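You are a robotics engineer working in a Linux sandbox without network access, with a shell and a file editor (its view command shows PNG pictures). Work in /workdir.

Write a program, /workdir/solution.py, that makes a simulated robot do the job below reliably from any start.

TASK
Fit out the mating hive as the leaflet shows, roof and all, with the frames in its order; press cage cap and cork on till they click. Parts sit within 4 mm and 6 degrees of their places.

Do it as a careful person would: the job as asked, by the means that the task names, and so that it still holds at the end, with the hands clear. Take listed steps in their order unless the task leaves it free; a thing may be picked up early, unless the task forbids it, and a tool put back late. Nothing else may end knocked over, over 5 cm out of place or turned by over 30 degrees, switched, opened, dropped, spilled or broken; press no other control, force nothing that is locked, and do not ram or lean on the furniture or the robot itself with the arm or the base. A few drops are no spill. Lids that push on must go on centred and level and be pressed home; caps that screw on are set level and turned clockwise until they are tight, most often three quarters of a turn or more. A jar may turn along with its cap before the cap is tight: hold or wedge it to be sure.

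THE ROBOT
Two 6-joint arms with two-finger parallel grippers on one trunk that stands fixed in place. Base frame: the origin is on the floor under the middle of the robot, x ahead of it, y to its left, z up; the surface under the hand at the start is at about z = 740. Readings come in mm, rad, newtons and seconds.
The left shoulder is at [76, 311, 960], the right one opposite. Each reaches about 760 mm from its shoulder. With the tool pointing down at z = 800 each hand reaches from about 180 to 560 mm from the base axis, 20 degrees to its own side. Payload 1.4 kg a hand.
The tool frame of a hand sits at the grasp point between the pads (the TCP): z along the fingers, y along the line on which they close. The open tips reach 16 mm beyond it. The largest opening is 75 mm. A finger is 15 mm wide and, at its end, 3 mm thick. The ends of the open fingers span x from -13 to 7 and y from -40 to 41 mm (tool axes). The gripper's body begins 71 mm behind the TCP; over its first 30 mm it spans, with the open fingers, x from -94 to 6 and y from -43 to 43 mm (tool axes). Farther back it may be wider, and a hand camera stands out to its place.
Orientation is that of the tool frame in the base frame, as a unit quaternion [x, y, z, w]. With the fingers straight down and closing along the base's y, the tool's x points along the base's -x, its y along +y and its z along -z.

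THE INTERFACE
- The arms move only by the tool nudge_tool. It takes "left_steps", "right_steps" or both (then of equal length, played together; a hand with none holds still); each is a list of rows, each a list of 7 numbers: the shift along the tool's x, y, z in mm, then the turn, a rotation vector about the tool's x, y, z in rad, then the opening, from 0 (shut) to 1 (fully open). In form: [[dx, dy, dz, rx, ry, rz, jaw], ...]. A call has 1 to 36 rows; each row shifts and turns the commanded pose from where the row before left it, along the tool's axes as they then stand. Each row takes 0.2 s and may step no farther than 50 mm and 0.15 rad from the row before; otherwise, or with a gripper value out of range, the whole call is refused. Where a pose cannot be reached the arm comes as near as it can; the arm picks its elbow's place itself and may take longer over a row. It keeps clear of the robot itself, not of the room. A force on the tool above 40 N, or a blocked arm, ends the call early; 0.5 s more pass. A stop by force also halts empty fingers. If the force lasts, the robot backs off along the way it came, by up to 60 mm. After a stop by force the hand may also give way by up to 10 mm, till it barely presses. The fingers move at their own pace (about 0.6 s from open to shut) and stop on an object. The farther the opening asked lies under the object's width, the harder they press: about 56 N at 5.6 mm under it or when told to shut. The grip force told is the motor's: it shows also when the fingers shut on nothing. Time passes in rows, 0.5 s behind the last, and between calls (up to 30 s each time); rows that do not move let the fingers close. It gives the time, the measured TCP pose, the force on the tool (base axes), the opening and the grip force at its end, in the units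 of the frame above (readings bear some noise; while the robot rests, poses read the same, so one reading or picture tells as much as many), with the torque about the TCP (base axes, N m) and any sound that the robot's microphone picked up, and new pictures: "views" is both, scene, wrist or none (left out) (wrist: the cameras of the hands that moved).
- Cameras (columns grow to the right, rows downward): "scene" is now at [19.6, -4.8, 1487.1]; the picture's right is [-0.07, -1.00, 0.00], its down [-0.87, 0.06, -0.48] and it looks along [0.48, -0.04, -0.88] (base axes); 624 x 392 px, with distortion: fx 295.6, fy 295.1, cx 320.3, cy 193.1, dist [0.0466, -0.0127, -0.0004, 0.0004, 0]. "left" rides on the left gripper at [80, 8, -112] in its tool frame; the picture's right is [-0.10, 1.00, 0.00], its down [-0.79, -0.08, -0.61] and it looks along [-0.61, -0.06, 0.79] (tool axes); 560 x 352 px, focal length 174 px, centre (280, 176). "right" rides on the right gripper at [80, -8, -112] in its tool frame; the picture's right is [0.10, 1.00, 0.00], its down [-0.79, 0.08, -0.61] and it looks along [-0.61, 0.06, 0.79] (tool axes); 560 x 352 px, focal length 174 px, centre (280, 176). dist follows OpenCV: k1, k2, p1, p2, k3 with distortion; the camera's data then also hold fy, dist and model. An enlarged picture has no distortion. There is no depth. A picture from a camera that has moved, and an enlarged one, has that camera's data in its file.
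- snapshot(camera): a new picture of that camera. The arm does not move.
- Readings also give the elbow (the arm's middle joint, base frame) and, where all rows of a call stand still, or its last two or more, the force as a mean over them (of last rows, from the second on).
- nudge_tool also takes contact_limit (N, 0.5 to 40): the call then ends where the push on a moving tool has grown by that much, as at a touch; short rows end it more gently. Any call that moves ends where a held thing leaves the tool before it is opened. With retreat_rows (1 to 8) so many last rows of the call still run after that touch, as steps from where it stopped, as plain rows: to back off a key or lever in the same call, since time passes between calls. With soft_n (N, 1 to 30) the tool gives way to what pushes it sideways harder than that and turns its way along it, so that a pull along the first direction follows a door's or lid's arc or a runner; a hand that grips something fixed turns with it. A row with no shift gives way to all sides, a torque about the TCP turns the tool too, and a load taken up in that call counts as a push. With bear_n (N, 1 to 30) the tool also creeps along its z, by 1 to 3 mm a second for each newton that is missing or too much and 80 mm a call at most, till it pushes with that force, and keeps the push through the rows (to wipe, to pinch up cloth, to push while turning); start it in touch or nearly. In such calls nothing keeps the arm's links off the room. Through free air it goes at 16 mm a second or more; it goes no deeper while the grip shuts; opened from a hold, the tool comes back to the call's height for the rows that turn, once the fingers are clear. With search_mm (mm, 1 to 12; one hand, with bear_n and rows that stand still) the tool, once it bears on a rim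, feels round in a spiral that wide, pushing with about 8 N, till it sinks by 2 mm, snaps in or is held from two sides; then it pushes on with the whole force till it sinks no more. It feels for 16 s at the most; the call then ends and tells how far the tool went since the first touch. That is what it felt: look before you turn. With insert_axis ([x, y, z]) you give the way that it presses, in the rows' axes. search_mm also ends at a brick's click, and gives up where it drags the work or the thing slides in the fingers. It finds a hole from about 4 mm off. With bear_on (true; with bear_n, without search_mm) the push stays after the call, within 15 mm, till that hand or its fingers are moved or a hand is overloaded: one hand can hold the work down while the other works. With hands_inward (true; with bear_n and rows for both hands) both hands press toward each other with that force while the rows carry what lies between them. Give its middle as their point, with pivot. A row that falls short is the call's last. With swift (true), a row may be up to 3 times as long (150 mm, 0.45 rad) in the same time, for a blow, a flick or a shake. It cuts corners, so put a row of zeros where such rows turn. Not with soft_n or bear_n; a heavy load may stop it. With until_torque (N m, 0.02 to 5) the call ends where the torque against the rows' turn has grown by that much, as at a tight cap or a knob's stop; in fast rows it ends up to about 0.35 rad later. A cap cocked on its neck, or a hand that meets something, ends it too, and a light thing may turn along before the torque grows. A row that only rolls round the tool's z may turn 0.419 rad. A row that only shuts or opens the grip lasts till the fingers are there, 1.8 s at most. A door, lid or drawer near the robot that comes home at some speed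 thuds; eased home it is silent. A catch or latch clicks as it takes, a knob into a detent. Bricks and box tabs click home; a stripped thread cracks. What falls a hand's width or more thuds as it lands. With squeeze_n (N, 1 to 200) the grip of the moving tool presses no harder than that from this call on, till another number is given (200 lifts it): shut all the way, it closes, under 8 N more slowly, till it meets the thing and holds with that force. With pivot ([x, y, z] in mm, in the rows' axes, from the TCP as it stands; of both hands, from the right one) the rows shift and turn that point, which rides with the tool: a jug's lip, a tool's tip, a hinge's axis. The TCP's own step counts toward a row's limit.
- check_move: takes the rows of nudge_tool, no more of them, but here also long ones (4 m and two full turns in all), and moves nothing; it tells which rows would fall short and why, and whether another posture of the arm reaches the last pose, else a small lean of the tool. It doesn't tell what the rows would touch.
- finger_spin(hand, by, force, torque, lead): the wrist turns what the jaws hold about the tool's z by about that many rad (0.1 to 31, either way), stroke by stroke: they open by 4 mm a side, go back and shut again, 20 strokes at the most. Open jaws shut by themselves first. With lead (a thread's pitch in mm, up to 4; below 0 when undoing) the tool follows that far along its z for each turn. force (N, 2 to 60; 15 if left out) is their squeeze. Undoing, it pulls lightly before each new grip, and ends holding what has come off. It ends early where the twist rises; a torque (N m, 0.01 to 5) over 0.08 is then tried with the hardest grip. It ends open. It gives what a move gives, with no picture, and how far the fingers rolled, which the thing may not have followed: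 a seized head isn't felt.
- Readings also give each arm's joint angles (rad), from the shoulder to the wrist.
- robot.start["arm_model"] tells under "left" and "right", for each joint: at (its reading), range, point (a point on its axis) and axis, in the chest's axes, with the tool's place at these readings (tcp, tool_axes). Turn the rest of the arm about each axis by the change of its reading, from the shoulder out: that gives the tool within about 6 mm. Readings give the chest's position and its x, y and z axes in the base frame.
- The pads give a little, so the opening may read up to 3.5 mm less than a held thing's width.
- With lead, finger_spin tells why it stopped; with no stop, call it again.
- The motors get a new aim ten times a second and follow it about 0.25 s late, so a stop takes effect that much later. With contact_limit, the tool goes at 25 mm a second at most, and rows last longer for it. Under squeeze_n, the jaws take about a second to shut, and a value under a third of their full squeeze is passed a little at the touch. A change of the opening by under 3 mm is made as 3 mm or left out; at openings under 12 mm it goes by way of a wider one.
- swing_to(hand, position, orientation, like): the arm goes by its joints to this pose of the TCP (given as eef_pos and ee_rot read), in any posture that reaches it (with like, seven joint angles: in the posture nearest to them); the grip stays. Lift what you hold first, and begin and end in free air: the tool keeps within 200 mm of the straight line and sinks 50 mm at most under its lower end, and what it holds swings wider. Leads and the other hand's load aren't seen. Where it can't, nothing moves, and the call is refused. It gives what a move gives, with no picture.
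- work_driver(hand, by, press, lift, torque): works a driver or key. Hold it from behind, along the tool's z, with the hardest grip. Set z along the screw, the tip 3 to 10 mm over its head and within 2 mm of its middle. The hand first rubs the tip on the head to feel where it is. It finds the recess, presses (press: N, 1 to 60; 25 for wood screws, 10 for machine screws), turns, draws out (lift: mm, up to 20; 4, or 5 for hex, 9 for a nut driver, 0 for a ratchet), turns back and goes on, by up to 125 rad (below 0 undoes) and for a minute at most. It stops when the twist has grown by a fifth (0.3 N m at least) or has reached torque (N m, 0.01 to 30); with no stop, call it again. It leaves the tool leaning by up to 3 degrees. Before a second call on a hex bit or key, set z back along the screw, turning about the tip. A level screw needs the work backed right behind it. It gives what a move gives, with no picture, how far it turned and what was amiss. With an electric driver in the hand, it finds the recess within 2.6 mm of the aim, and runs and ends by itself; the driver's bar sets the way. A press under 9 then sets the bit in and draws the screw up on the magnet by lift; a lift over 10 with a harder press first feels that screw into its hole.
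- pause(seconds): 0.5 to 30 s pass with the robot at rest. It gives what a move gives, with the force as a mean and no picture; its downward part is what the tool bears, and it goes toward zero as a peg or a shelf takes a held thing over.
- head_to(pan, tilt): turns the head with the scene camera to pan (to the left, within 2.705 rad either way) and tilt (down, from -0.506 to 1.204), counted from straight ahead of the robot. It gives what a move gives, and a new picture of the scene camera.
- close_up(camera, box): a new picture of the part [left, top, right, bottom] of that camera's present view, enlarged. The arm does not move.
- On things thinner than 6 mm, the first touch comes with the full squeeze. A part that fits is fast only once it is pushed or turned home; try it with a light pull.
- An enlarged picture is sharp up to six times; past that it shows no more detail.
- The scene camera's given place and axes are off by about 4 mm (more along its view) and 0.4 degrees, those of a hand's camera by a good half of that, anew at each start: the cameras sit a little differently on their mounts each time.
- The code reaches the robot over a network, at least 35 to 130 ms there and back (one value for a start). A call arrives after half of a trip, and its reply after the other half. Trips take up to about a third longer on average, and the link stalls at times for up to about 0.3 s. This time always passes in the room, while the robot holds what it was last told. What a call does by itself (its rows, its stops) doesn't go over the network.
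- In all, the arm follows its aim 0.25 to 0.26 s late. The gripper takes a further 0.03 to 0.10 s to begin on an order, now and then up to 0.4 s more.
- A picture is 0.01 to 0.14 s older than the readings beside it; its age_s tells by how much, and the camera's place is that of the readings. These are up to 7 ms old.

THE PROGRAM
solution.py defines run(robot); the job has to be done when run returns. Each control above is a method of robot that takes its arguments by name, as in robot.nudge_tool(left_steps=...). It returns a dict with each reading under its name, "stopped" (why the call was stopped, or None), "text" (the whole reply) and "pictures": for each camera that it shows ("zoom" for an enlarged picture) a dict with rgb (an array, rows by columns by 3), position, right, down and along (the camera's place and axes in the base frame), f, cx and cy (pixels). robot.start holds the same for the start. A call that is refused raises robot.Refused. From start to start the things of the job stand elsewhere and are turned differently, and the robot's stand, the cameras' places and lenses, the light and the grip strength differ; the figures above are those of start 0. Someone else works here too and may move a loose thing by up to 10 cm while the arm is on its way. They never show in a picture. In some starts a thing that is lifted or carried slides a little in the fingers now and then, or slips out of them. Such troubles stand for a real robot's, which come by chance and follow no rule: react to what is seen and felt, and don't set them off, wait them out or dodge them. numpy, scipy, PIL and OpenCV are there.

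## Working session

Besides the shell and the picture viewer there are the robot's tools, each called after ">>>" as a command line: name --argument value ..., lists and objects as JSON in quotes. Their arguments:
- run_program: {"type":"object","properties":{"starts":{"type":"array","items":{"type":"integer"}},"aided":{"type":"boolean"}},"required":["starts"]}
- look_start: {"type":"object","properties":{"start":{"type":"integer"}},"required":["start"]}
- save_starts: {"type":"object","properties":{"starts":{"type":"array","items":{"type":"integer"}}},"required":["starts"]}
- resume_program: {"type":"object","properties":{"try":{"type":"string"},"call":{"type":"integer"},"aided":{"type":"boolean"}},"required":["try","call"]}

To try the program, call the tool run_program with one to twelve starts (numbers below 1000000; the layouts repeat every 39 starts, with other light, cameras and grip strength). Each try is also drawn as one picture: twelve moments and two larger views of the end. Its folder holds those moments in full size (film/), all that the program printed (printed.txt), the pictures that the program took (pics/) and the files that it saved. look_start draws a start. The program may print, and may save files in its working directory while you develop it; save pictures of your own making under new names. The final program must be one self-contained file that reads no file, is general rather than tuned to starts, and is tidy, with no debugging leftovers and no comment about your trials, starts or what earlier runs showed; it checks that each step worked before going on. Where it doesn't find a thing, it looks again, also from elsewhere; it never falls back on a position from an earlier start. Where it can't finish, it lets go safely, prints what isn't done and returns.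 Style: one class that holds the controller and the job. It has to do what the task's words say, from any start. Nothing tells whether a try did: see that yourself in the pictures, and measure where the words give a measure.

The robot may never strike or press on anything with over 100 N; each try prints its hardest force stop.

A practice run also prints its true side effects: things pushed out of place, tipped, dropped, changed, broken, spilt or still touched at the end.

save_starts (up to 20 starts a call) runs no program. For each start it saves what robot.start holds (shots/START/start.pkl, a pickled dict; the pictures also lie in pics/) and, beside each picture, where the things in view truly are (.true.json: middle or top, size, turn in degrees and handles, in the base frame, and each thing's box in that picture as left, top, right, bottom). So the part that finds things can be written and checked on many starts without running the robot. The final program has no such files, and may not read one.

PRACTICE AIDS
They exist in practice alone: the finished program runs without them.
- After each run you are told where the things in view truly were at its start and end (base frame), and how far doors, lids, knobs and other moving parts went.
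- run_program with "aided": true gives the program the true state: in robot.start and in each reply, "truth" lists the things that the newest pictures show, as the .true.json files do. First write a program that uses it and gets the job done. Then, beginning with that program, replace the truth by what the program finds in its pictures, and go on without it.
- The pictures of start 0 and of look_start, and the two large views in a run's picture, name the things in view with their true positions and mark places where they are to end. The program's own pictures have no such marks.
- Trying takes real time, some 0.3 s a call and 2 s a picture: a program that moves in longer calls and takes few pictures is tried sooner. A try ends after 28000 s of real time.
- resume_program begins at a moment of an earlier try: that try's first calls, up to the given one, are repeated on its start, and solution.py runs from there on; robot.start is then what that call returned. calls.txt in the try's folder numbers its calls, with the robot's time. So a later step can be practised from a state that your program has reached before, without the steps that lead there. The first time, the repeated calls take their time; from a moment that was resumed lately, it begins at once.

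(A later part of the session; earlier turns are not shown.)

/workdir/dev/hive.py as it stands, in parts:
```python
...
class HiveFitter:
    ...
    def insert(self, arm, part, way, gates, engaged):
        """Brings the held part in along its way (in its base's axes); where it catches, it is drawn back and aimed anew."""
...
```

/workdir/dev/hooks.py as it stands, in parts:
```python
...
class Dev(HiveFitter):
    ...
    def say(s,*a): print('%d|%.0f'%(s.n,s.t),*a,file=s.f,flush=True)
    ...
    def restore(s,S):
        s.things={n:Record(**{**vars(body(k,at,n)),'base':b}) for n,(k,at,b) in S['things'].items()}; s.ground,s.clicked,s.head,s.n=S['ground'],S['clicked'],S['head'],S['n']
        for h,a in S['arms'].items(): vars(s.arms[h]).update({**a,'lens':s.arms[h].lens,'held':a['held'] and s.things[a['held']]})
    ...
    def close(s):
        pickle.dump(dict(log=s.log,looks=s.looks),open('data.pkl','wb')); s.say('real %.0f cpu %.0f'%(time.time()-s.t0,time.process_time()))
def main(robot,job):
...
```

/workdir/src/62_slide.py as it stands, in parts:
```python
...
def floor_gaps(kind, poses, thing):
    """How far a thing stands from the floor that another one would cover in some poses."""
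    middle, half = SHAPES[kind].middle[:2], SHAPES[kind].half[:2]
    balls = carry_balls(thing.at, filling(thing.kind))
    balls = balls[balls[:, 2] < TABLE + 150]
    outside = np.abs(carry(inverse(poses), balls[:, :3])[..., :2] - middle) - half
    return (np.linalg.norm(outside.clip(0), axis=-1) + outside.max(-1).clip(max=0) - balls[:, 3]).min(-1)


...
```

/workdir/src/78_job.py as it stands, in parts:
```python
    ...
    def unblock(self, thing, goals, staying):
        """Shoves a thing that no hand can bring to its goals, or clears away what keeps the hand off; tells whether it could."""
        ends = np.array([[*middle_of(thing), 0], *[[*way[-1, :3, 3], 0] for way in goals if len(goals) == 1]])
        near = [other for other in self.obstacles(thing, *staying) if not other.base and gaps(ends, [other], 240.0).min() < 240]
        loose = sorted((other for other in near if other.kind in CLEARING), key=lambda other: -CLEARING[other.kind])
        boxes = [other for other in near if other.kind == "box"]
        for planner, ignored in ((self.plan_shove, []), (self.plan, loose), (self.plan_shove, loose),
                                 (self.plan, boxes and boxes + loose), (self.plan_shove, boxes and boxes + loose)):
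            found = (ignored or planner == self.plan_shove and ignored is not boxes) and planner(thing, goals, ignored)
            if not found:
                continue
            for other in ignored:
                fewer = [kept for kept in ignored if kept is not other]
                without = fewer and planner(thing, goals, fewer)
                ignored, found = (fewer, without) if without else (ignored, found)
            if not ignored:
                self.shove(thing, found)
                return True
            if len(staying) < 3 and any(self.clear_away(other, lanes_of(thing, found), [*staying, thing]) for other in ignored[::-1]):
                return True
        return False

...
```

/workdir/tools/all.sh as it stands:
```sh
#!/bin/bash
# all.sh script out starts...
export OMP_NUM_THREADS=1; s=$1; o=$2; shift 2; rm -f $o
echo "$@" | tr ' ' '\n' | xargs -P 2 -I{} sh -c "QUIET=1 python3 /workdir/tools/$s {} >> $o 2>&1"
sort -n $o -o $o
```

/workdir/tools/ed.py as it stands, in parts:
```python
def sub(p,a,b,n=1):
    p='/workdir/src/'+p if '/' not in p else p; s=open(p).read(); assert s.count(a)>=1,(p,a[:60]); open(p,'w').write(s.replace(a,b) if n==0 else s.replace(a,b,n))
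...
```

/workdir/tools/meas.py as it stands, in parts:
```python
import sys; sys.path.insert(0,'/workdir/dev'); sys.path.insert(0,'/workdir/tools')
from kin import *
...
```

```bash
cd /workdir; cat dev/surv.py dev/full.py; cat tools/ed.py; cat > /tmp/e.py <<'EOF'
import sys; sys.path.insert(0,'/workdir/tools')
from ed import *
sub('62_slide.py','- balls[:, 3]).min(-1)','- balls[:, 3]).min(-1, initial=np.inf)')
sub('78_job.py','''        for planner, ignored in ((self.plan_shove, []), (self.plan, loose), (self.plan_shove, loose),
                                 (self.plan, boxes and boxes + loose), (self.plan_shove, boxes and boxes + loose)):
            found = (ignored or planner == self.plan_shove and ignored is not boxes) and planner(thing, goals, ignored)
''','''        options = product(filter(None, (loose, boxes and boxes + loose)), (self.plan, self.plan_shove))
        for ignored, planner in [([], self.plan_shove), *options]:
            found = planner(thing, goals, ignored)
''')
sub('/workdir/dev/hooks.py',"s.ground,s.clicked,s.head,s.n=S['ground'],S['clicked'],S['head'],S['n']","s.ground,s.clicked,s.head,s.n,s.lost=S['ground'],S['clicked'],S['head'],S['n'],S.get('lost',{})")
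sub('/workdir/dev/hooks.py',"s.say('real %.0f cpu","pickle.dump(s.alltruth,open('alltruth.pkl','wb')); s.say('real %.0f cpu")
EOF
python3 /tmp/e.py; python3 build.py hooks surv; cat src/50_find.py
```

```text
def run(robot): main(robot,lambda d:d.persist(d.survey))
def run(robot): main(robot,lambda d:d.run())
def sub(p,a,b,n=1):
    p='/workdir/src/'+p if '/' not in p else p; s=open(p).read(); assert s.count(a)>=1,(p,a[:60]); open(p,'w').write(s.replace(a,b) if n==0 else s.replace(a,b,n))
def cut(p,a,b,new):
    p='/workdir/src/'+p if '/' not in p else p; s=open(p).read(); i=s.index(a); j=s.index(b,i) if b else len(s); open(p,'w').write(s[:i]+new+s[j:])
# ---------------------------------------------------------------- finding things in pictures

TABLE_AREA, FAR_SIDE = ((520, 0), (350, 620)), ((900, 0), (220, 400))  # the middle and half the size of where things lie
HANGING = TABLE + 10  # the foot of what hangs in the rack
FAIR, SURE = 0.3, 0.52  # credits of a find


def colour_odds(tone, paint, side):
    """Log odds that a tone is that of a paint on a level or an upright face, and not background."""
    def density(middle, spread):
        return np.exp(-0.5 * (((tone - middle) / spread) ** 2).sum(-1)) / np.prod(spread, axis=-1)

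    background = 0.7 * density(PAINT_TONES[0], PAINT_SPREADS[0]) + 40
    own = density(PAINT_TONES[paint] + np.multiply.outer(side, SIDE_SHADE), PAINT_SPREADS[paint])
    return np.log(own / background + 0.15).clip(max=2)


def faces(view, bodies, thing, count):
    """Points spread over what shows of a body's faces: where, their paint, and whether they are upright."""
    corners = project(view, carry(thing.at, thing.shape.hull))[0].clip(-2000, 3000)
    steps = np.arange(8 * count)[:, None] * [0.7549, 0.5698] % 1
    rays = rays_of(view, corners.min(0) + steps * np.ptp(corners, axis=0))
    rays = rays[cast(view.at[:3, 3], rays, [thing])[1] == 0][:count]
    far, who, paint, normal = cast(view.at[:3, 3], rays, [thing] + [other for other in bodies if other is not thing])
    points = view.at[:3, 3] + far[:, None] * rays
    seen = (who == 0) & in_sight(view, points)
    return Record(points=points[seen], paint=paint[seen], side=normal[seen, 2] < 0.5, share=seen.sum() / max(len(rays), 1))


def balanced(values, groups):
    """A mean that falls steeply where any one group's values are low."""
    counts = np.bincount(np.array(groups, int))
    means = (np.bincount(np.array(groups, int), values) + 0.1) / (counts + 1)
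    return np.prod(means ** (counts / max(len(groups), 1))) * len(groups) / (len(groups) + 3)


def proof(views, bodies, thing):
    """How well the views bear a body out: by edges and by colour (each about 0 to 1), and how much of it shows."""
    edges, runs, colours, paints, share = [], [], [], [], 0
    others = [other for other in bodies if other is not thing]
    for number, view in enumerate(views):
        marks, face = outline(view, bodies, [thing], 120), faces(view, bodies, thing, 150)
        if len(marks.points) and len(face.points):
            beside = [cast(view.at[:3, 3], rays_of(view, marks.pixels + side * marks.across), others)[1] for side in (-3, 3)]
            own = beside[0] == beside[1]
            places, weights = crossings(view, marks, 4)
            edges += list((weights * np.exp(-0.5 * places ** 2 / (1 + (0.6 * marks.scale[:, None]) ** 2))).max(1)[own])
            runs += list(4 * number + np.round(np.arctan2(*marks.across[own].T) * 4 / np.pi) % 4)
            seen = tones(sample(view.image, project(view, face.points)[0])) - view.table
            off = (seen - PAINT_TONES[face.paint] - np.outer(face.side, SIDE_SHADE)) / PAINT_SPREADS[face.paint]
            colours += list(1 / (1 + ((off ** 2).mean(1) / 3) ** 2))
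            paints += list(face.paint)
            share = max(share, face.share)
    return Record(edges=balanced(edges, runs), colour=balanced(colours, paints), share=share)


def uncovered(view, known, above):
    """A mask of the pixels that show neither the robot nor known bodies; of the rack and its frames, only above a height."""
    covered = np.ones(view.size[::-1], np.uint8)
    covered[1:-1, 1:-1] = 0
    for thing in known:
        lowest = above if thing.kind in ("rack", *FRAMES) else 0
        for corners in (carry(thing.at, part.corners) for part in thing.shape.pieces):
            pixels, depth = project(view, corners.clip([-np.inf, -np.inf, lowest]))
            if depth.min() > 5 and corners[:, 2].max() > lowest:
                cv2.fillConvexPoly(covered, cv2.convexHull(pixels.round().astype(np.int32)), 1)
    for pixel, depth, radius in zip(*project(view, view.blind[:, :3]), view.blind[:, 3]):
        if depth > radius:
            cv2.circle(covered, tuple(int(v) for v in pixel), int(radius * view.f / depth), 1, -1)
    return 1 - cv2.dilate(covered, np.ones((5, 5), np.uint8))


def resized(view, factor):
    image = cv2.resize(view.image, None, fx=factor, fy=factor, interpolation=cv2.INTER_AREA)
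    return Record(**{**vars(view), "image": image, "f": view.f * factor, "centre": (view.centre + 0.5) * factor - 0.5,
                     "size": np.array(image.shape[1::-1])})


def evened(view, known):
    """A view with the shadows on the table evened out, and a map of how much of it looks like table."""
    small = resized(view, min(1, (view.at[2, 3] - TABLE) / view.f / 3))
    tone, free = tones(small.image) - view.table, uncovered(small, known, TABLE)
    weight = np.exp(-0.5 * ((tone[..., 1:] / [0.05, 0.08]) ** 2).sum(-1)) * free * (np.abs(tone[..., 0] + 0.6) < 1)
    light, weight, free = (cv2.resize(cv2.GaussianBlur(np.float32(plane), (0, 0), 12), tuple(view.size))
                           for plane in (weight * tone[..., 0], weight, free))
    shade = (light / (weight + 0.02)).clip(max=0)[..., None]
    return Record(**{**vars(view), "image": np.float32((view.image + 8) * np.exp(-shade) - 8),
                     "table_share": (weight + 0.02) / (free + 0.02)})


def unexpected(view, known):
    """A mask of the pixels that don't look like the known body that should show there."""
    pixels = np.indices(view.size[::-1]).reshape(2, -1)[::-1].T
    _, who, paint, normal = cast(view.at[:3, 3], rays_of(view, pixels), known)
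    off = (tones(view.image).reshape(-1, 3) - view.table - tone_of(paint, normal)) / PAINT_SPREADS[paint]
    odd = np.uint8((who >= 0) & ((off ** 2).mean(1) > 2.5)).reshape(view.size[::-1])
    return cv2.dilate(cv2.erode(odd, np.ones((3, 3), np.uint8)), np.ones((11, 11), np.uint8)) * uncovered(view, [], 0)


def heights_at(places, known):
    """The level of the table, or of the known body on it, at some places."""
    eye = np.r_[places.mean(0), 2e4]
    return (eye[2] - cast(eye, unit(np.c_[places, np.full(len(places), TABLE + 50)] - eye), known)[0]).clip(TABLE)


def landing_heights(kind, known, near, reach):
    """A function that tells how far above the table a thing would come to lie, in an attitude and at some spots."""
    ends, size = SHAPES[kind].edges[:, :2], int(max(reach) + np.linalg.norm(SHAPES[kind].half)) // 3 + 4
    cells = np.indices((2 * size, 2 * size)).reshape(2, -1).T
    relief = cv2.erode(np.float32(heights_at(near + 3 * (cells - size), known)).reshape(2 * size, -1), np.ones((3, 3), np.uint8))
    dice = np.random.default_rng(0)
    ends, shares = ends[dice.integers(len(ends), size=50)], dice.uniform(size=(50, 1))
    own = np.r_[dice.permutation(SHAPES[kind].hull)[:16], shares * ends[:, 0] + (1 - shares) * ends[:, 1]]

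    def landing(turned, spots):
        points = carry(turned, own)
        row, column = (np.int32((points[:, k, None] + spots[:, k] - near[k]) / 3 + size + 0.5) for k in (0, 1))
        return (relief[row, column] - points[:, 2:]).max(0).clip(0)
    return landing


def clues(view, known, top, spots, fallen):
    """A coarse copy of a view, with its tones and its edges by direction; blank where a thing can't show."""
    small = resized(view, min(1, 0.7 * np.median(np.linalg.norm(spots - view.at[:3, 3], axis=1)) / view.f))
    small.free = uncovered(small, known, top) | (unexpected(small, known) if fallen else 0)
    small.tone = np.float32(tones(small.image) - view.table)
    gx, gy = (cv2.Sobel(small.tone * np.float32([1, 2, 2]), -1, *order) / 4 for order in ((1, 0), (0, 1)))
    xx, yy, xy = (gx * gx).sum(-1), (gy * gy).sum(-1), (gx * gy).sum(-1)
    strength, angle = np.sqrt(xx + yy), np.arctan2(2 * xy, xx - yy)
    strength = strength ** 2 / (strength ** 2 + 0.015) * small.free
    small.edges = [strength * np.exp(3 * np.cos(angle - k * np.float32(np.pi / 4)) - 3) for k in range(8)]
    return small


def candidates(view, known, kind, rests, near, reach, fallen):
    """The poses, resting in one of the given ways within reach of a place, in the order in which they suit a view.

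    A fallen thing may lie on known bodies.
    """
    form = SHAPES[kind]
    radius, middle = np.linalg.norm(form.half), carry(rests[0], form.middle)
    step = np.clip(radius / 11, 3, 9)
    spots = np.array(list(product(*[np.arange(c - r, c + r + 1, step) for c, r in zip(near, reach)], [0])))
    pixels, depth = project(view, spots + middle)
    border = radius * view.f / depth.clip(40)[:, None] / 2
    open_table = (sample(view.table_share, pixels) > 0.15) & (gaps(np.c_[spots + middle, 0 * depth], known, 1.0) > 0)
    spots = spots[(depth > 40) & ((pixels > -border) & (pixels < view.size + border)).all(1) & (open_table | fallen | (radius > 70))]
    if not len(spots):
        return
    small = clues(view, known, carry(rests[0], form.hull)[:, 2].max() - 8, spots + middle, fallen)
    landing = fallen and landing_heights(kind, known, near, reach)
    disc = cv2.getStructuringElement(cv2.MORPH_ELLIPSE, (int(0.6 * step) * 2 + 1,) * 2)
    maps = [cv2.blur(cv2.dilate(edge, disc), (3, 3)) for edge in small.edges]
    clutter = 0.12 + 0.8 * np.mean(maps, axis=0)
    maps = [2 * (edge - clutter) * small.free for edge in maps]
    paints = sorted({part.paint for part in form.pieces})
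    maps += [0.5 * colour_odds(small.tone, paint, side) * small.free for paint in paints for side in (0, 1)]
    maps, (height, width) = np.array(maps, np.float32).ravel(), small.free.shape
    lens = np.array([[small.f, 0, small.centre[0] + 0.5], [0, small.f, small.centre[1] + 0.5], [0, 0, 1]])
    lens, eye, found = lens @ view.at[:3, :3].T, view.at[:3, 3], []
    sight = eye - spots - middle
    cells = np.round(unit(sight)[:, :2] / 0.35) @ [1, 100]
    for rest in rests:
        sweep = full_turn(kind, rest)
        yaws = np.linspace(0, sweep, int(np.ceil(sweep * radius / step / 1.5)), endpoint=False)
        patterns = {}
        for cell in np.unique(cells):
            here = spots[cells == cell]
            toward = unit(sight[cells == cell].mean(0))
            for yaw in yaws:
                key = round(wrap(np.arctan2(toward[1], toward[0]) - yaw) / 0.4), round(np.arcsin(toward[2]) / 0.25)
                if key not in patterns:
                    patterns[key] = pattern(kind, rest, key[0] * 0.4, key[1] * 0.25)
                marks, face = patterns[key]
                turned = spin(Z, yaw)
                if fallen:
                    here[:, 2] = landing(turned @ rest, here)
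                base = np.float32((here - eye) @ lens.T)
                ends = project(small, carry(turned, np.array([marks[0], marks[0] + marks[1]])) + here.mean(0))[0]
                layer = np.r_[np.round(np.arctan2(*(ends[1] - ends[0]).T[::-1]) * 8 / np.pi + 4) % 8,
                              8 + 2 * np.searchsorted(paints, face.paint) + face.side].astype(np.int32)
                own = np.float32(carry(turned, np.r_[marks[0], face.points]) @ lens.T)
                nearness = 1 / np.maximum(own[:, 2:] + base[:, 2], 1)
                column, row = (((own[:, k, None] + base[:, k]) * nearness).clip(0, size - 1).astype(np.int32)
                               for k, size in enumerate((width, height)))
                score = maps.take(row * width + column + (layer * height * width)[:, None]).mean(0)
                for _ in range(3):
                    peak = here[score.argmax()].copy()
                    found.append((score.max(), peak, turned @ rest))
                    score[np.abs(here[:, 0] - peak[0]) + np.abs(here[:, 1] - peak[1]) < 4 * step] = 0
    best = []
    for score, spot, turned in sorted(found, key=lambda entry: -entry[0])[:300]:
        at = pose(spot) @ turned
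        if score > 0.02 and all(mismatch(kind, at, other) > 2.5 * step for other in best) and fits_in(kind, at, known, 2 * step):
            best.append(at)
            yield at


def fits_in(kind, at, known, overlap):
    """Whether a thing in a pose reaches no farther than so much into the known things."""
    form = SHAPES[kind]
    core = (form.middles + (form.halves - overlap).clip(0) * np.array(list(product((-1, 0, 1), repeat=3)))[:, None]).reshape(-1, 3)
    return (gaps(np.c_[carry(at, core), np.zeros(len(core))], known, 1.0) < -overlap / 3).mean() < 0.08


def pattern(kind, rest, azimuth, elevation):
    """Some edge points (with their directions) and face points of a resting thing, as seen from a direction."""
    thing = body(kind, rest)
    toward = np.array([np.cos(azimuth) * np.cos(elevation), np.sin(azimuth) * np.cos(elevation), np.sin(elevation)])
    view = Record(at=frame_of(carry(rest, thing.shape.middle) + 700 * toward, np.cross(toward, [0.01, 0, 1]), -toward),
                  f=1400, centre=np.full(2, 1000.0), size=np.full(2, 2000), blind=np.zeros((0, 4)))
    marks = outline(view, [thing], [thing], 60)
    some = np.linspace(0, len(marks.points) - 1, 40).astype(int)
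    return (marks.points[some], marks.tangents[some]), faces(view, [thing], thing, 24)


def mismatch(kind, first, second):
    """How far the corners of a thing lie apart in two poses, allowing for its symmetry."""
    hull = SHAPES[kind].hull
    return np.linalg.norm(carry(first @ likenesses(kind), hull) - carry(second, hull), axis=-1).max(-1).min()


def on_table(thing, shift, turn):
    """The play of a thing that may slide and turn on its support."""
    return [thing], freedoms(pose(carry(thing.at, thing.shape.middle)), [shift, shift, 0, 0, 0, turn])


def in_the_air(thing, shift, turn):
    """The play of a thing that may also be tilted or raised."""
    return [thing], freedoms(pose(middle_of(thing)), [shift] * 3 + [turn] * 3)


def search(views, known, kind, rests, near, reach, fallen=False):
    """The best supported pose of a thing near a place, with its proof; None if nothing there resembles it."""
    views, found = [evened(view, known) for view in views], []

    def tried(at, play, turn):
        thing = body(kind, at)
        fit(views, known + [thing], [thing], [play(thing, 4, turn)], stages=(0, 1))
        thing.proof = proof(views, known + [thing], thing)
        return thing if fits_in(kind, thing.at, known, 6) and corners_of(thing)[:, 2].min() > TABLE - 4 else None

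    for view in views:
        for rank, at in zip(range(16), candidates(view, known, kind, rests, near, reach, fallen)):
            if rank > 4 and any(found) and credit(best_of(found).proof) > SURE:
                break
            found.append(tried(at, on_table, 5 / np.linalg.norm(SHAPES[kind].half)))
            propped = fallen and tried(at, in_the_air, 10 * DEG)
            if propped:
                propped.proof.edges *= 0.85
                found.append(propped)
    return best_of(found)


def best_of(finds):
    return max(filter(None, finds), key=lambda thing: credit(thing.proof), default=None)


def credit(shown):
    return shown.edges * shown.colour ** 0.5 * min(1, 0.5 + shown.share)


def find(views, known, kind):
    """Looks all over the table for a thing as it usually stands; frames and feeder may hang in the rack."""
    frames = [thing.at[:2, 3] for thing in known if thing.kind in FRAMES and not thing.base]
    row = (np.mean(frames, axis=0), (125, 125)) if frames else TABLE_AREA
    if kind in FRAMES:
        top = search(views, known, kind + " top", [pose(HANGING * Z)], *row)
        return top and Record(**vars(body(kind, top.at)), proof=top.proof)
    for rack in (thing for thing in known if thing.kind == "rack" and kind == "feeder"):
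        found = search(views, known, kind, [pose(HANGING * Z)], rack.at[:2, 3], (130, 130))
        if found and credit(found.proof) > FAIR and (np.abs(carry(inverse(rack.at), found.at[:3, 3])[:2]) < [115, 25]).all():
            return found
    return search(views, known, kind, rests_of(kind)[:1], *{"rack": row, "leaflet": FAR_SIDE}.get(kind, TABLE_AREA))


def visible(view, bodies, points):
    offsets = points - view.at[:3, 3]
    return in_sight(view, points) & (cast(view.at[:3, 3], unit(offsets), bodies)[0] > np.linalg.norm(offsets, axis=1) - 1)


def sharpness(view, bodies, points):
    """How well (0 to 1) a view would show small things at some points."""
    return visible(view, bodies, points) * (1.3 * view.f / np.linalg.norm(points - view.at[:3, 3], axis=1)).clip(max=1)


def choose_viewpoint(arm, points, needs, obstacles, dice):
    """The tool pose from which a hand's camera shows the neediest points best, and its merit."""
    tips = dice.uniform((220, -600, 850), (660, 600, 1020), (4000, 3))
    azimuths = np.arctan2(*(tips - shoulder(arm.hand)).T[1::-1])
    tools = (pose(tips) @ spin(Z, azimuths) @ spin(Y, np.pi - dice.uniform(-0.3, 0.8, len(tips)))
             @ spin(Z, dice.uniform(-1.6, 1.6, len(tips))))
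    tools = tools[solve(arm.hand, tools)[1] > 0.25][:600]
    hands = carry_balls(tools, hand_balls(arm.hand, arm.opening))
    balls = np.concatenate([hands, arm_balls(arm.hand, solve(arm.hand, tools)[0])[:, 3:]], 1)
    clear = np.flatnonzero((gaps(balls, obstacles, 50.0).min(1) > 45) & (off_robot(balls) > 25))
    views = [Record(**{**vars(arm.lens), "at": tools[k] @ arm.mount, "blind": hands[k, :2 * len(FINGER)]}) for k in clear]
    likely = np.argsort([-needs @ sharpness(view, [], points) for view in views])[:60]
    merit, best = max((needs @ sharpness(views[k], obstacles, points), k) for k in likely)
    return Record(arm=arm, tool=tools[clear[best]], merit=merit)
```

```bash
cd /workdir/tools; nohup ./all.sh mock.py /tmp/m.txt 0 1 2 3 4 5 7 8 9 10 11 12 13 14 15 16 17 18 19 20 21 23 24 25 26 27 28 29 30 31 32 33 34 37 > /dev/null 2>&1 &
sleep 1; echo started
```

```text
started
```

>>> run_program --starts '[6,35,36,38,22]' --aided true

```text
start 6: the program ran to its end; ended at 116 s after 38 calls; force stops 0; side effects: none; picture: runs/025_start6/film.png
truly, at the start (base frame, mm): hive box middle [528.0, -114.0, 807.0], turned -92.0 degrees; landing board middle [691.0, 130.0, 753.0], turned 179.0 degrees; mouse guard middle [739.0, 1.0, 745.0], turned -24.0 degrees; foundation frame middle [506.0, 247.0, 797.0], turned -97.0 degrees; brood frame middle [497.0, 168.0, 797.0], turned -97.0 degrees; brood frame middle [511.0, 287.0, 797.0], turned -97.0 degrees; honey frame middle [501.0, 208.0, 797.0], turned -97.0 degrees; frame feeder middle [490.0, 113.0, 797.0], turned -97.0 degrees; feeder float middle [367.0, -66.0, 782.0], turned 10.0 degrees; crown board middle [436.0, -484.0, 755.0], turned -93.0 degrees; queen cage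 middle [364.0, 136.0, 776.0], turned 154.0 degrees; hive roof middle [655.0, -423.0, 773.0], turned -85.0 degrees; feed cork middle [469.0, -290.0, 752.0], turned -133.0 degrees; frame rack middle [500.0, 198.0, 787.0], turned -97.0 degrees
truly, at the end (base frame, mm): hive box middle [528.0, -114.0, 807.0], turned -92.0 degrees; landing board middle [691.0, 130.0, 753.0], turned 179.0 degrees; mouse guard middle [739.0, 1.0, 745.0], turned -24.0 degrees; foundation frame middle [506.0, 247.0, 797.0], turned -97.0 degrees; brood frame middle [497.0, 168.0, 797.0], turned -97.0 degrees; brood frame middle [511.0, 287.0, 797.0], turned -97.0 degrees; honey frame middle [501.0, 208.0, 797.0], turned -97.0 degrees; frame feeder middle [490.0, 113.0, 797.0], turned -97.0 degrees; feeder float middle [367.0, -66.0, 782.0], turned 10.0 degrees; crown board middle [436.0, -484.0, 755.0], turned -93.0 degrees; queen cage middle [364.0, 136.0, 776.0], turned 154.0 degrees; hive roof middle [655.0, -423.0, 773.0], turned -85.0 degrees; feed cork middle [469.0, -290.0, 752.0], turned -133.0 degrees; frame rack middle [500.0, 198.0, 787.0], turned -97.0 degrees; parts block middle [650.0, 260.0, 752.0], turned -90.0 degrees; leaflet middle [911.0, -10.0, 873.0], turned -87.0 degrees

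start 35: the program ran to its end; ended at 275 s after 83 calls; force stops 0; side effects: none; picture: runs/025_start35/film.png
truly, at the start (base frame, mm): hive box middle [424.0, 59.0, 807.0], turned -95.0 degrees; landing board middle [581.0, 279.0, 753.0], turned -144.0 degrees; mouse guard middle [674.0, 452.0, 745.0], turned -147.0 degrees; foundation frame middle [390.0, 425.0, 797.0], turned -87.0 degrees; brood frame middle [394.0, 345.0, 797.0], turned -87.0 degrees; brood frame middle [388.0, 465.0, 797.0], turned -87.0 degrees; honey frame middle [392.0, 385.0, 797.0], turned -87.0 degrees; frame feeder middle [397.0, 290.0, 797.0], turned -87.0 degrees; feeder float middle [280.0, -7.0, 782.0], turned -4.0 degrees; crown board middle [352.0, -403.0, 755.0], turned -99.0 degrees; queen cage middle [597.0, 115.0, 776.0], turned -147.0 degrees; hive roof middle [574.0, -273.0, 773.0], turned -93.0 degrees; feed cork middle [368.0, -128.0, 752.0], turned -79.0 degrees; frame rack middle [392.0, 375.0, 787.0], turned -87.0 degrees; parts block middle [550.0, 410.0, 752.0], turned -90.0 degrees
truly, at the end (base frame, mm): hive box middle [424.0, 59.0, 807.0], turned -95.0 degrees; landing board middle [581.0, 279.0, 753.0], turned -144.0 degrees; mouse guard middle [674.0, 452.0, 745.0], turned -147.0 degrees; foundation frame middle [390.0, 425.0, 797.0], turned -87.0 degrees; brood frame middle [394.0, 345.0, 797.0], turned -87.0 degrees; brood frame middle [388.0, 465.0, 797.0], turned -87.0 degrees; honey frame middle [392.0, 385.0, 797.0], turned -87.0 degrees; frame feeder middle [397.0, 290.0, 797.0], turned -87.0 degrees; feeder float middle [280.0, -7.0, 782.0], turned -4.0 degrees; crown board middle [352.0, -403.0, 755.0], turned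 -99.0 degrees; queen cage middle [597.0, 115.0, 776.0], turned -147.0 degrees; hive roof middle [574.0, -273.0, 773.0], turned -93.0 degrees; cage cap middle [579.0, -47.0, 746.0], turned -151.0 degrees; feed cork middle [368.0, -128.0, 752.0], turned -79.0 degrees; frame rack middle [392.0, 375.0, 787.0], turned -87.0 degrees
Trouble: nothing is seen of the cap.

start 36: the program ran to its end; ended at 43 s after 19 calls; force stops 0; side effects: none; picture: runs/025_start36/film.png
truly, at the start (base frame, mm): hive box middle [487.0, -81.0, 807.0], turned -87.0 degrees; landing board middle [657.0, -27.0, 753.0], turned 163.0 degrees; mouse guard middle [700.0, 215.0, 745.0], turned -126.0 degrees; foundation frame middle [424.0, 242.0, 797.0], turned -95.0 degrees; brood frame middle [416.0, 163.0, 797.0], turned -95.0 degrees; brood frame middle [428.0, 282.0, 797.0], turned -95.0 degrees; honey frame middle [420.0, 202.0, 797.0], turned -95.0 degrees; frame feeder middle [483.0, 414.0, 787.0], turned -113.0 degrees; feeder float middle [342.0, -68.0, 782.0], turned -10.0 degrees; crown board middle [374.0, -400.0, 755.0], turned -87.0 degrees; queen cage middle [638.0, 138.0, 776.0], turned 12.0 degrees; hive roof middle [624.0, -398.0, 773.0], turned -86.0 degrees; feed cork middle [338.0, -187.0, 752.0], turned 72.0 degrees; frame rack middle [419.0, 192.0, 787.0], turned -95.0 degrees; parts block middle [600.0, 260.0, 752.0], turned -90.0 degrees
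truly, at the end (base frame, mm): hive box middle [487.0, -81.0, 807.0], turned -87.0 degrees; landing board middle [657.0, -27.0, 753.0], turned 163.0 degrees; mouse guard middle [700.0, 215.0, 745.0], turned -126.0 degrees; foundation frame middle [424.0, 242.0, 797.0], turned -95.0 degrees; brood frame middle [416.0, 163.0, 797.0], turned -95.0 degrees; brood frame middle [428.0, 282.0, 797.0], turned -95.0 degrees; honey frame middle [420.0, 202.0, 797.0], turned -95.0 degrees; frame feeder middle [483.0, 414.0, 787.0], turned -113.0 degrees; feeder float middle [342.0, -68.0, 782.0], turned -10.0 degrees; crown board middle [374.0, -400.0, 755.0], turned -87.0 degrees; queen cage middle [638.0, 138.0, 776.0], turned 12.0 degrees; hive roof middle [624.0, -398.0, 773.0], turned -86.0 degrees; cage cap middle [609.0, -180.0, 746.0], turned -127.0 degrees; feed cork middle [338.0, -187.0, 752.0], turned 72.0 degrees; leaflet middle [834.0, -169.0, 873.0], turned -90.0 degrees; frame rack middle [419.0, 192.0, 787.0], turned -95.0 degrees

start 38: the program ran to its end; ended at 66 s after 23 calls; force stops 0; side effects: none; picture: runs/025_start38/film.png
truly, at the start (base frame, mm): hive box middle [485.0, -100.0, 807.0], turned -90.0 degrees; landing board middle [680.0, 33.0, 753.0], turned -1.0 degrees; mouse guard middle [561.0, 137.0, 745.0], turned 155.0 degrees; foundation frame middle [418.0, 248.0, 797.0], turned -89.0 degrees; brood frame middle [419.0, 168.0, 797.0], turned -89.0 degrees; brood frame middle [418.0, 288.0, 797.0], turned -89.0 degrees; honey frame middle [419.0, 208.0, 797.0], turned -89.0 degrees; frame feeder middle [420.0, 113.0, 797.0], turned -89.0 degrees; feeder float middle [325.0, -46.0, 782.0], turned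 -89.0 degrees; crown board middle [380.0, -383.0, 755.0], turned -86.0 degrees; queen cage middle [300.0, 46.0, 776.0], turned 37.0 degrees; hive roof middle [652.0, -521.0, 773.0], turned 26.0 degrees; feed cork middle [335.0, -187.0, 752.0], turned -170.0 degrees; frame rack middle [419.0, 198.0, 787.0], turned -89.0 degrees; parts block middle [600.0, 260.0, 752.0], turned -90.0 degrees
truly, at the end (base frame, mm): hive box middle [485.0, -100.0, 807.0], turned -90.0 degrees; landing board middle [680.0, 33.0, 753.0], turned -1.0 degrees; mouse guard middle [561.0, 137.0, 745.0], turned 155.0 degrees; foundation frame middle [418.0, 248.0, 797.0], turned -89.0 degrees; brood frame middle [419.0, 168.0, 797.0], turned -89.0 degrees; brood frame middle [418.0, 288.0, 797.0], turned -89.0 degrees; honey frame middle [419.0, 208.0, 797.0], turned -89.0 degrees; frame feeder middle [420.0, 113.0, 797.0], turned -89.0 degrees; feeder float middle [325.0, -46.0, 782.0], turned -89.0 degrees; crown board middle [380.0, -383.0, 755.0], turned -86.0 degrees; queen cage middle [300.0, 46.0, 776.0], turned 37.0 degrees; hive roof middle [652.0, -521.0, 773.0], turned 26.0 degrees; feed cork middle [335.0, -187.0, 752.0], turned -170.0 degrees; parts block middle [600.0, 260.0, 752.0], turned -90.0 degrees; frame rack middle [419.0, 198.0, 787.0], turned -89.0 degrees; leaflet middle [854.0, -46.0, 873.0], turned -92.0 degrees

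start 22: the program ran to its end; ended at 40 s after 19 calls; force stops 0; side effects: none; picture: runs/025_start22/film.png
truly, at the start (base frame, mm): hive box middle [489.0, -10.0, 807.0], turned -86.0 degrees; landing board middle [578.0, 219.0, 753.0], turned -44.0 degrees; mouse guard middle [665.0, 462.0, 745.0], turned 43.0 degrees; foundation frame middle [408.0, 384.0, 797.0], turned -83.0 degrees; brood frame middle [417.0, 305.0, 797.0], turned -83.0 degrees; brood frame middle [403.0, 424.0, 797.0], turned -83.0 degrees; honey frame middle [412.0, 344.0, 797.0], turned -83.0 degrees; frame feeder middle [424.0, 250.0, 797.0], turned -83.0 degrees; feeder float middle [323.0, -14.0, 782.0], turned 91.0 degrees; crown board middle [381.0, -372.0, 755.0], turned -92.0 degrees; queen cage middle [415.0, 502.0, 776.0], turned -86.0 degrees; hive roof middle [594.0, -324.0, 773.0], turned -93.0 degrees; cage cap middle [380.0, -207.0, 746.0], turned -179.0 degrees; frame rack middle [414.0, 335.0, 787.0], turned -83.0 degrees; parts block middle [600.0, 360.0, 752.0], turned -90.0 degrees
truly, at the end (base frame, mm): hive box middle [489.0, -10.0, 807.0], turned -86.0 degrees; landing board middle [578.0, 219.0, 753.0], turned -44.0 degrees; mouse guard middle [665.0, 462.0, 745.0], turned 43.0 degrees; foundation frame middle [408.0, 384.0, 797.0], turned -83.0 degrees; brood frame middle [417.0, 305.0, 797.0], turned -83.0 degrees; brood frame middle [403.0, 424.0, 797.0], turned -83.0 degrees; honey frame middle [412.0, 344.0, 797.0], turned -83.0 degrees; frame feeder middle [424.0, 250.0, 797.0], turned -83.0 degrees; feeder float middle [323.0, -14.0, 782.0], turned 91.0 degrees; crown board middle [381.0, -372.0, 755.0], turned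 -92.0 degrees; queen cage middle [415.0, 502.0, 776.0], turned -86.0 degrees; hive roof middle [594.0, -324.0, 773.0], turned -93.0 degrees; cage cap middle [380.0, -207.0, 746.0], turned -179.0 degrees; feed cork middle [670.0, -52.0, 752.0], turned 142.0 degrees; frame rack middle [414.0, 335.0, 787.0], turned -83.0 degrees; leaflet middle [837.0, 112.0, 873.0], turned -90.0 degrees
```

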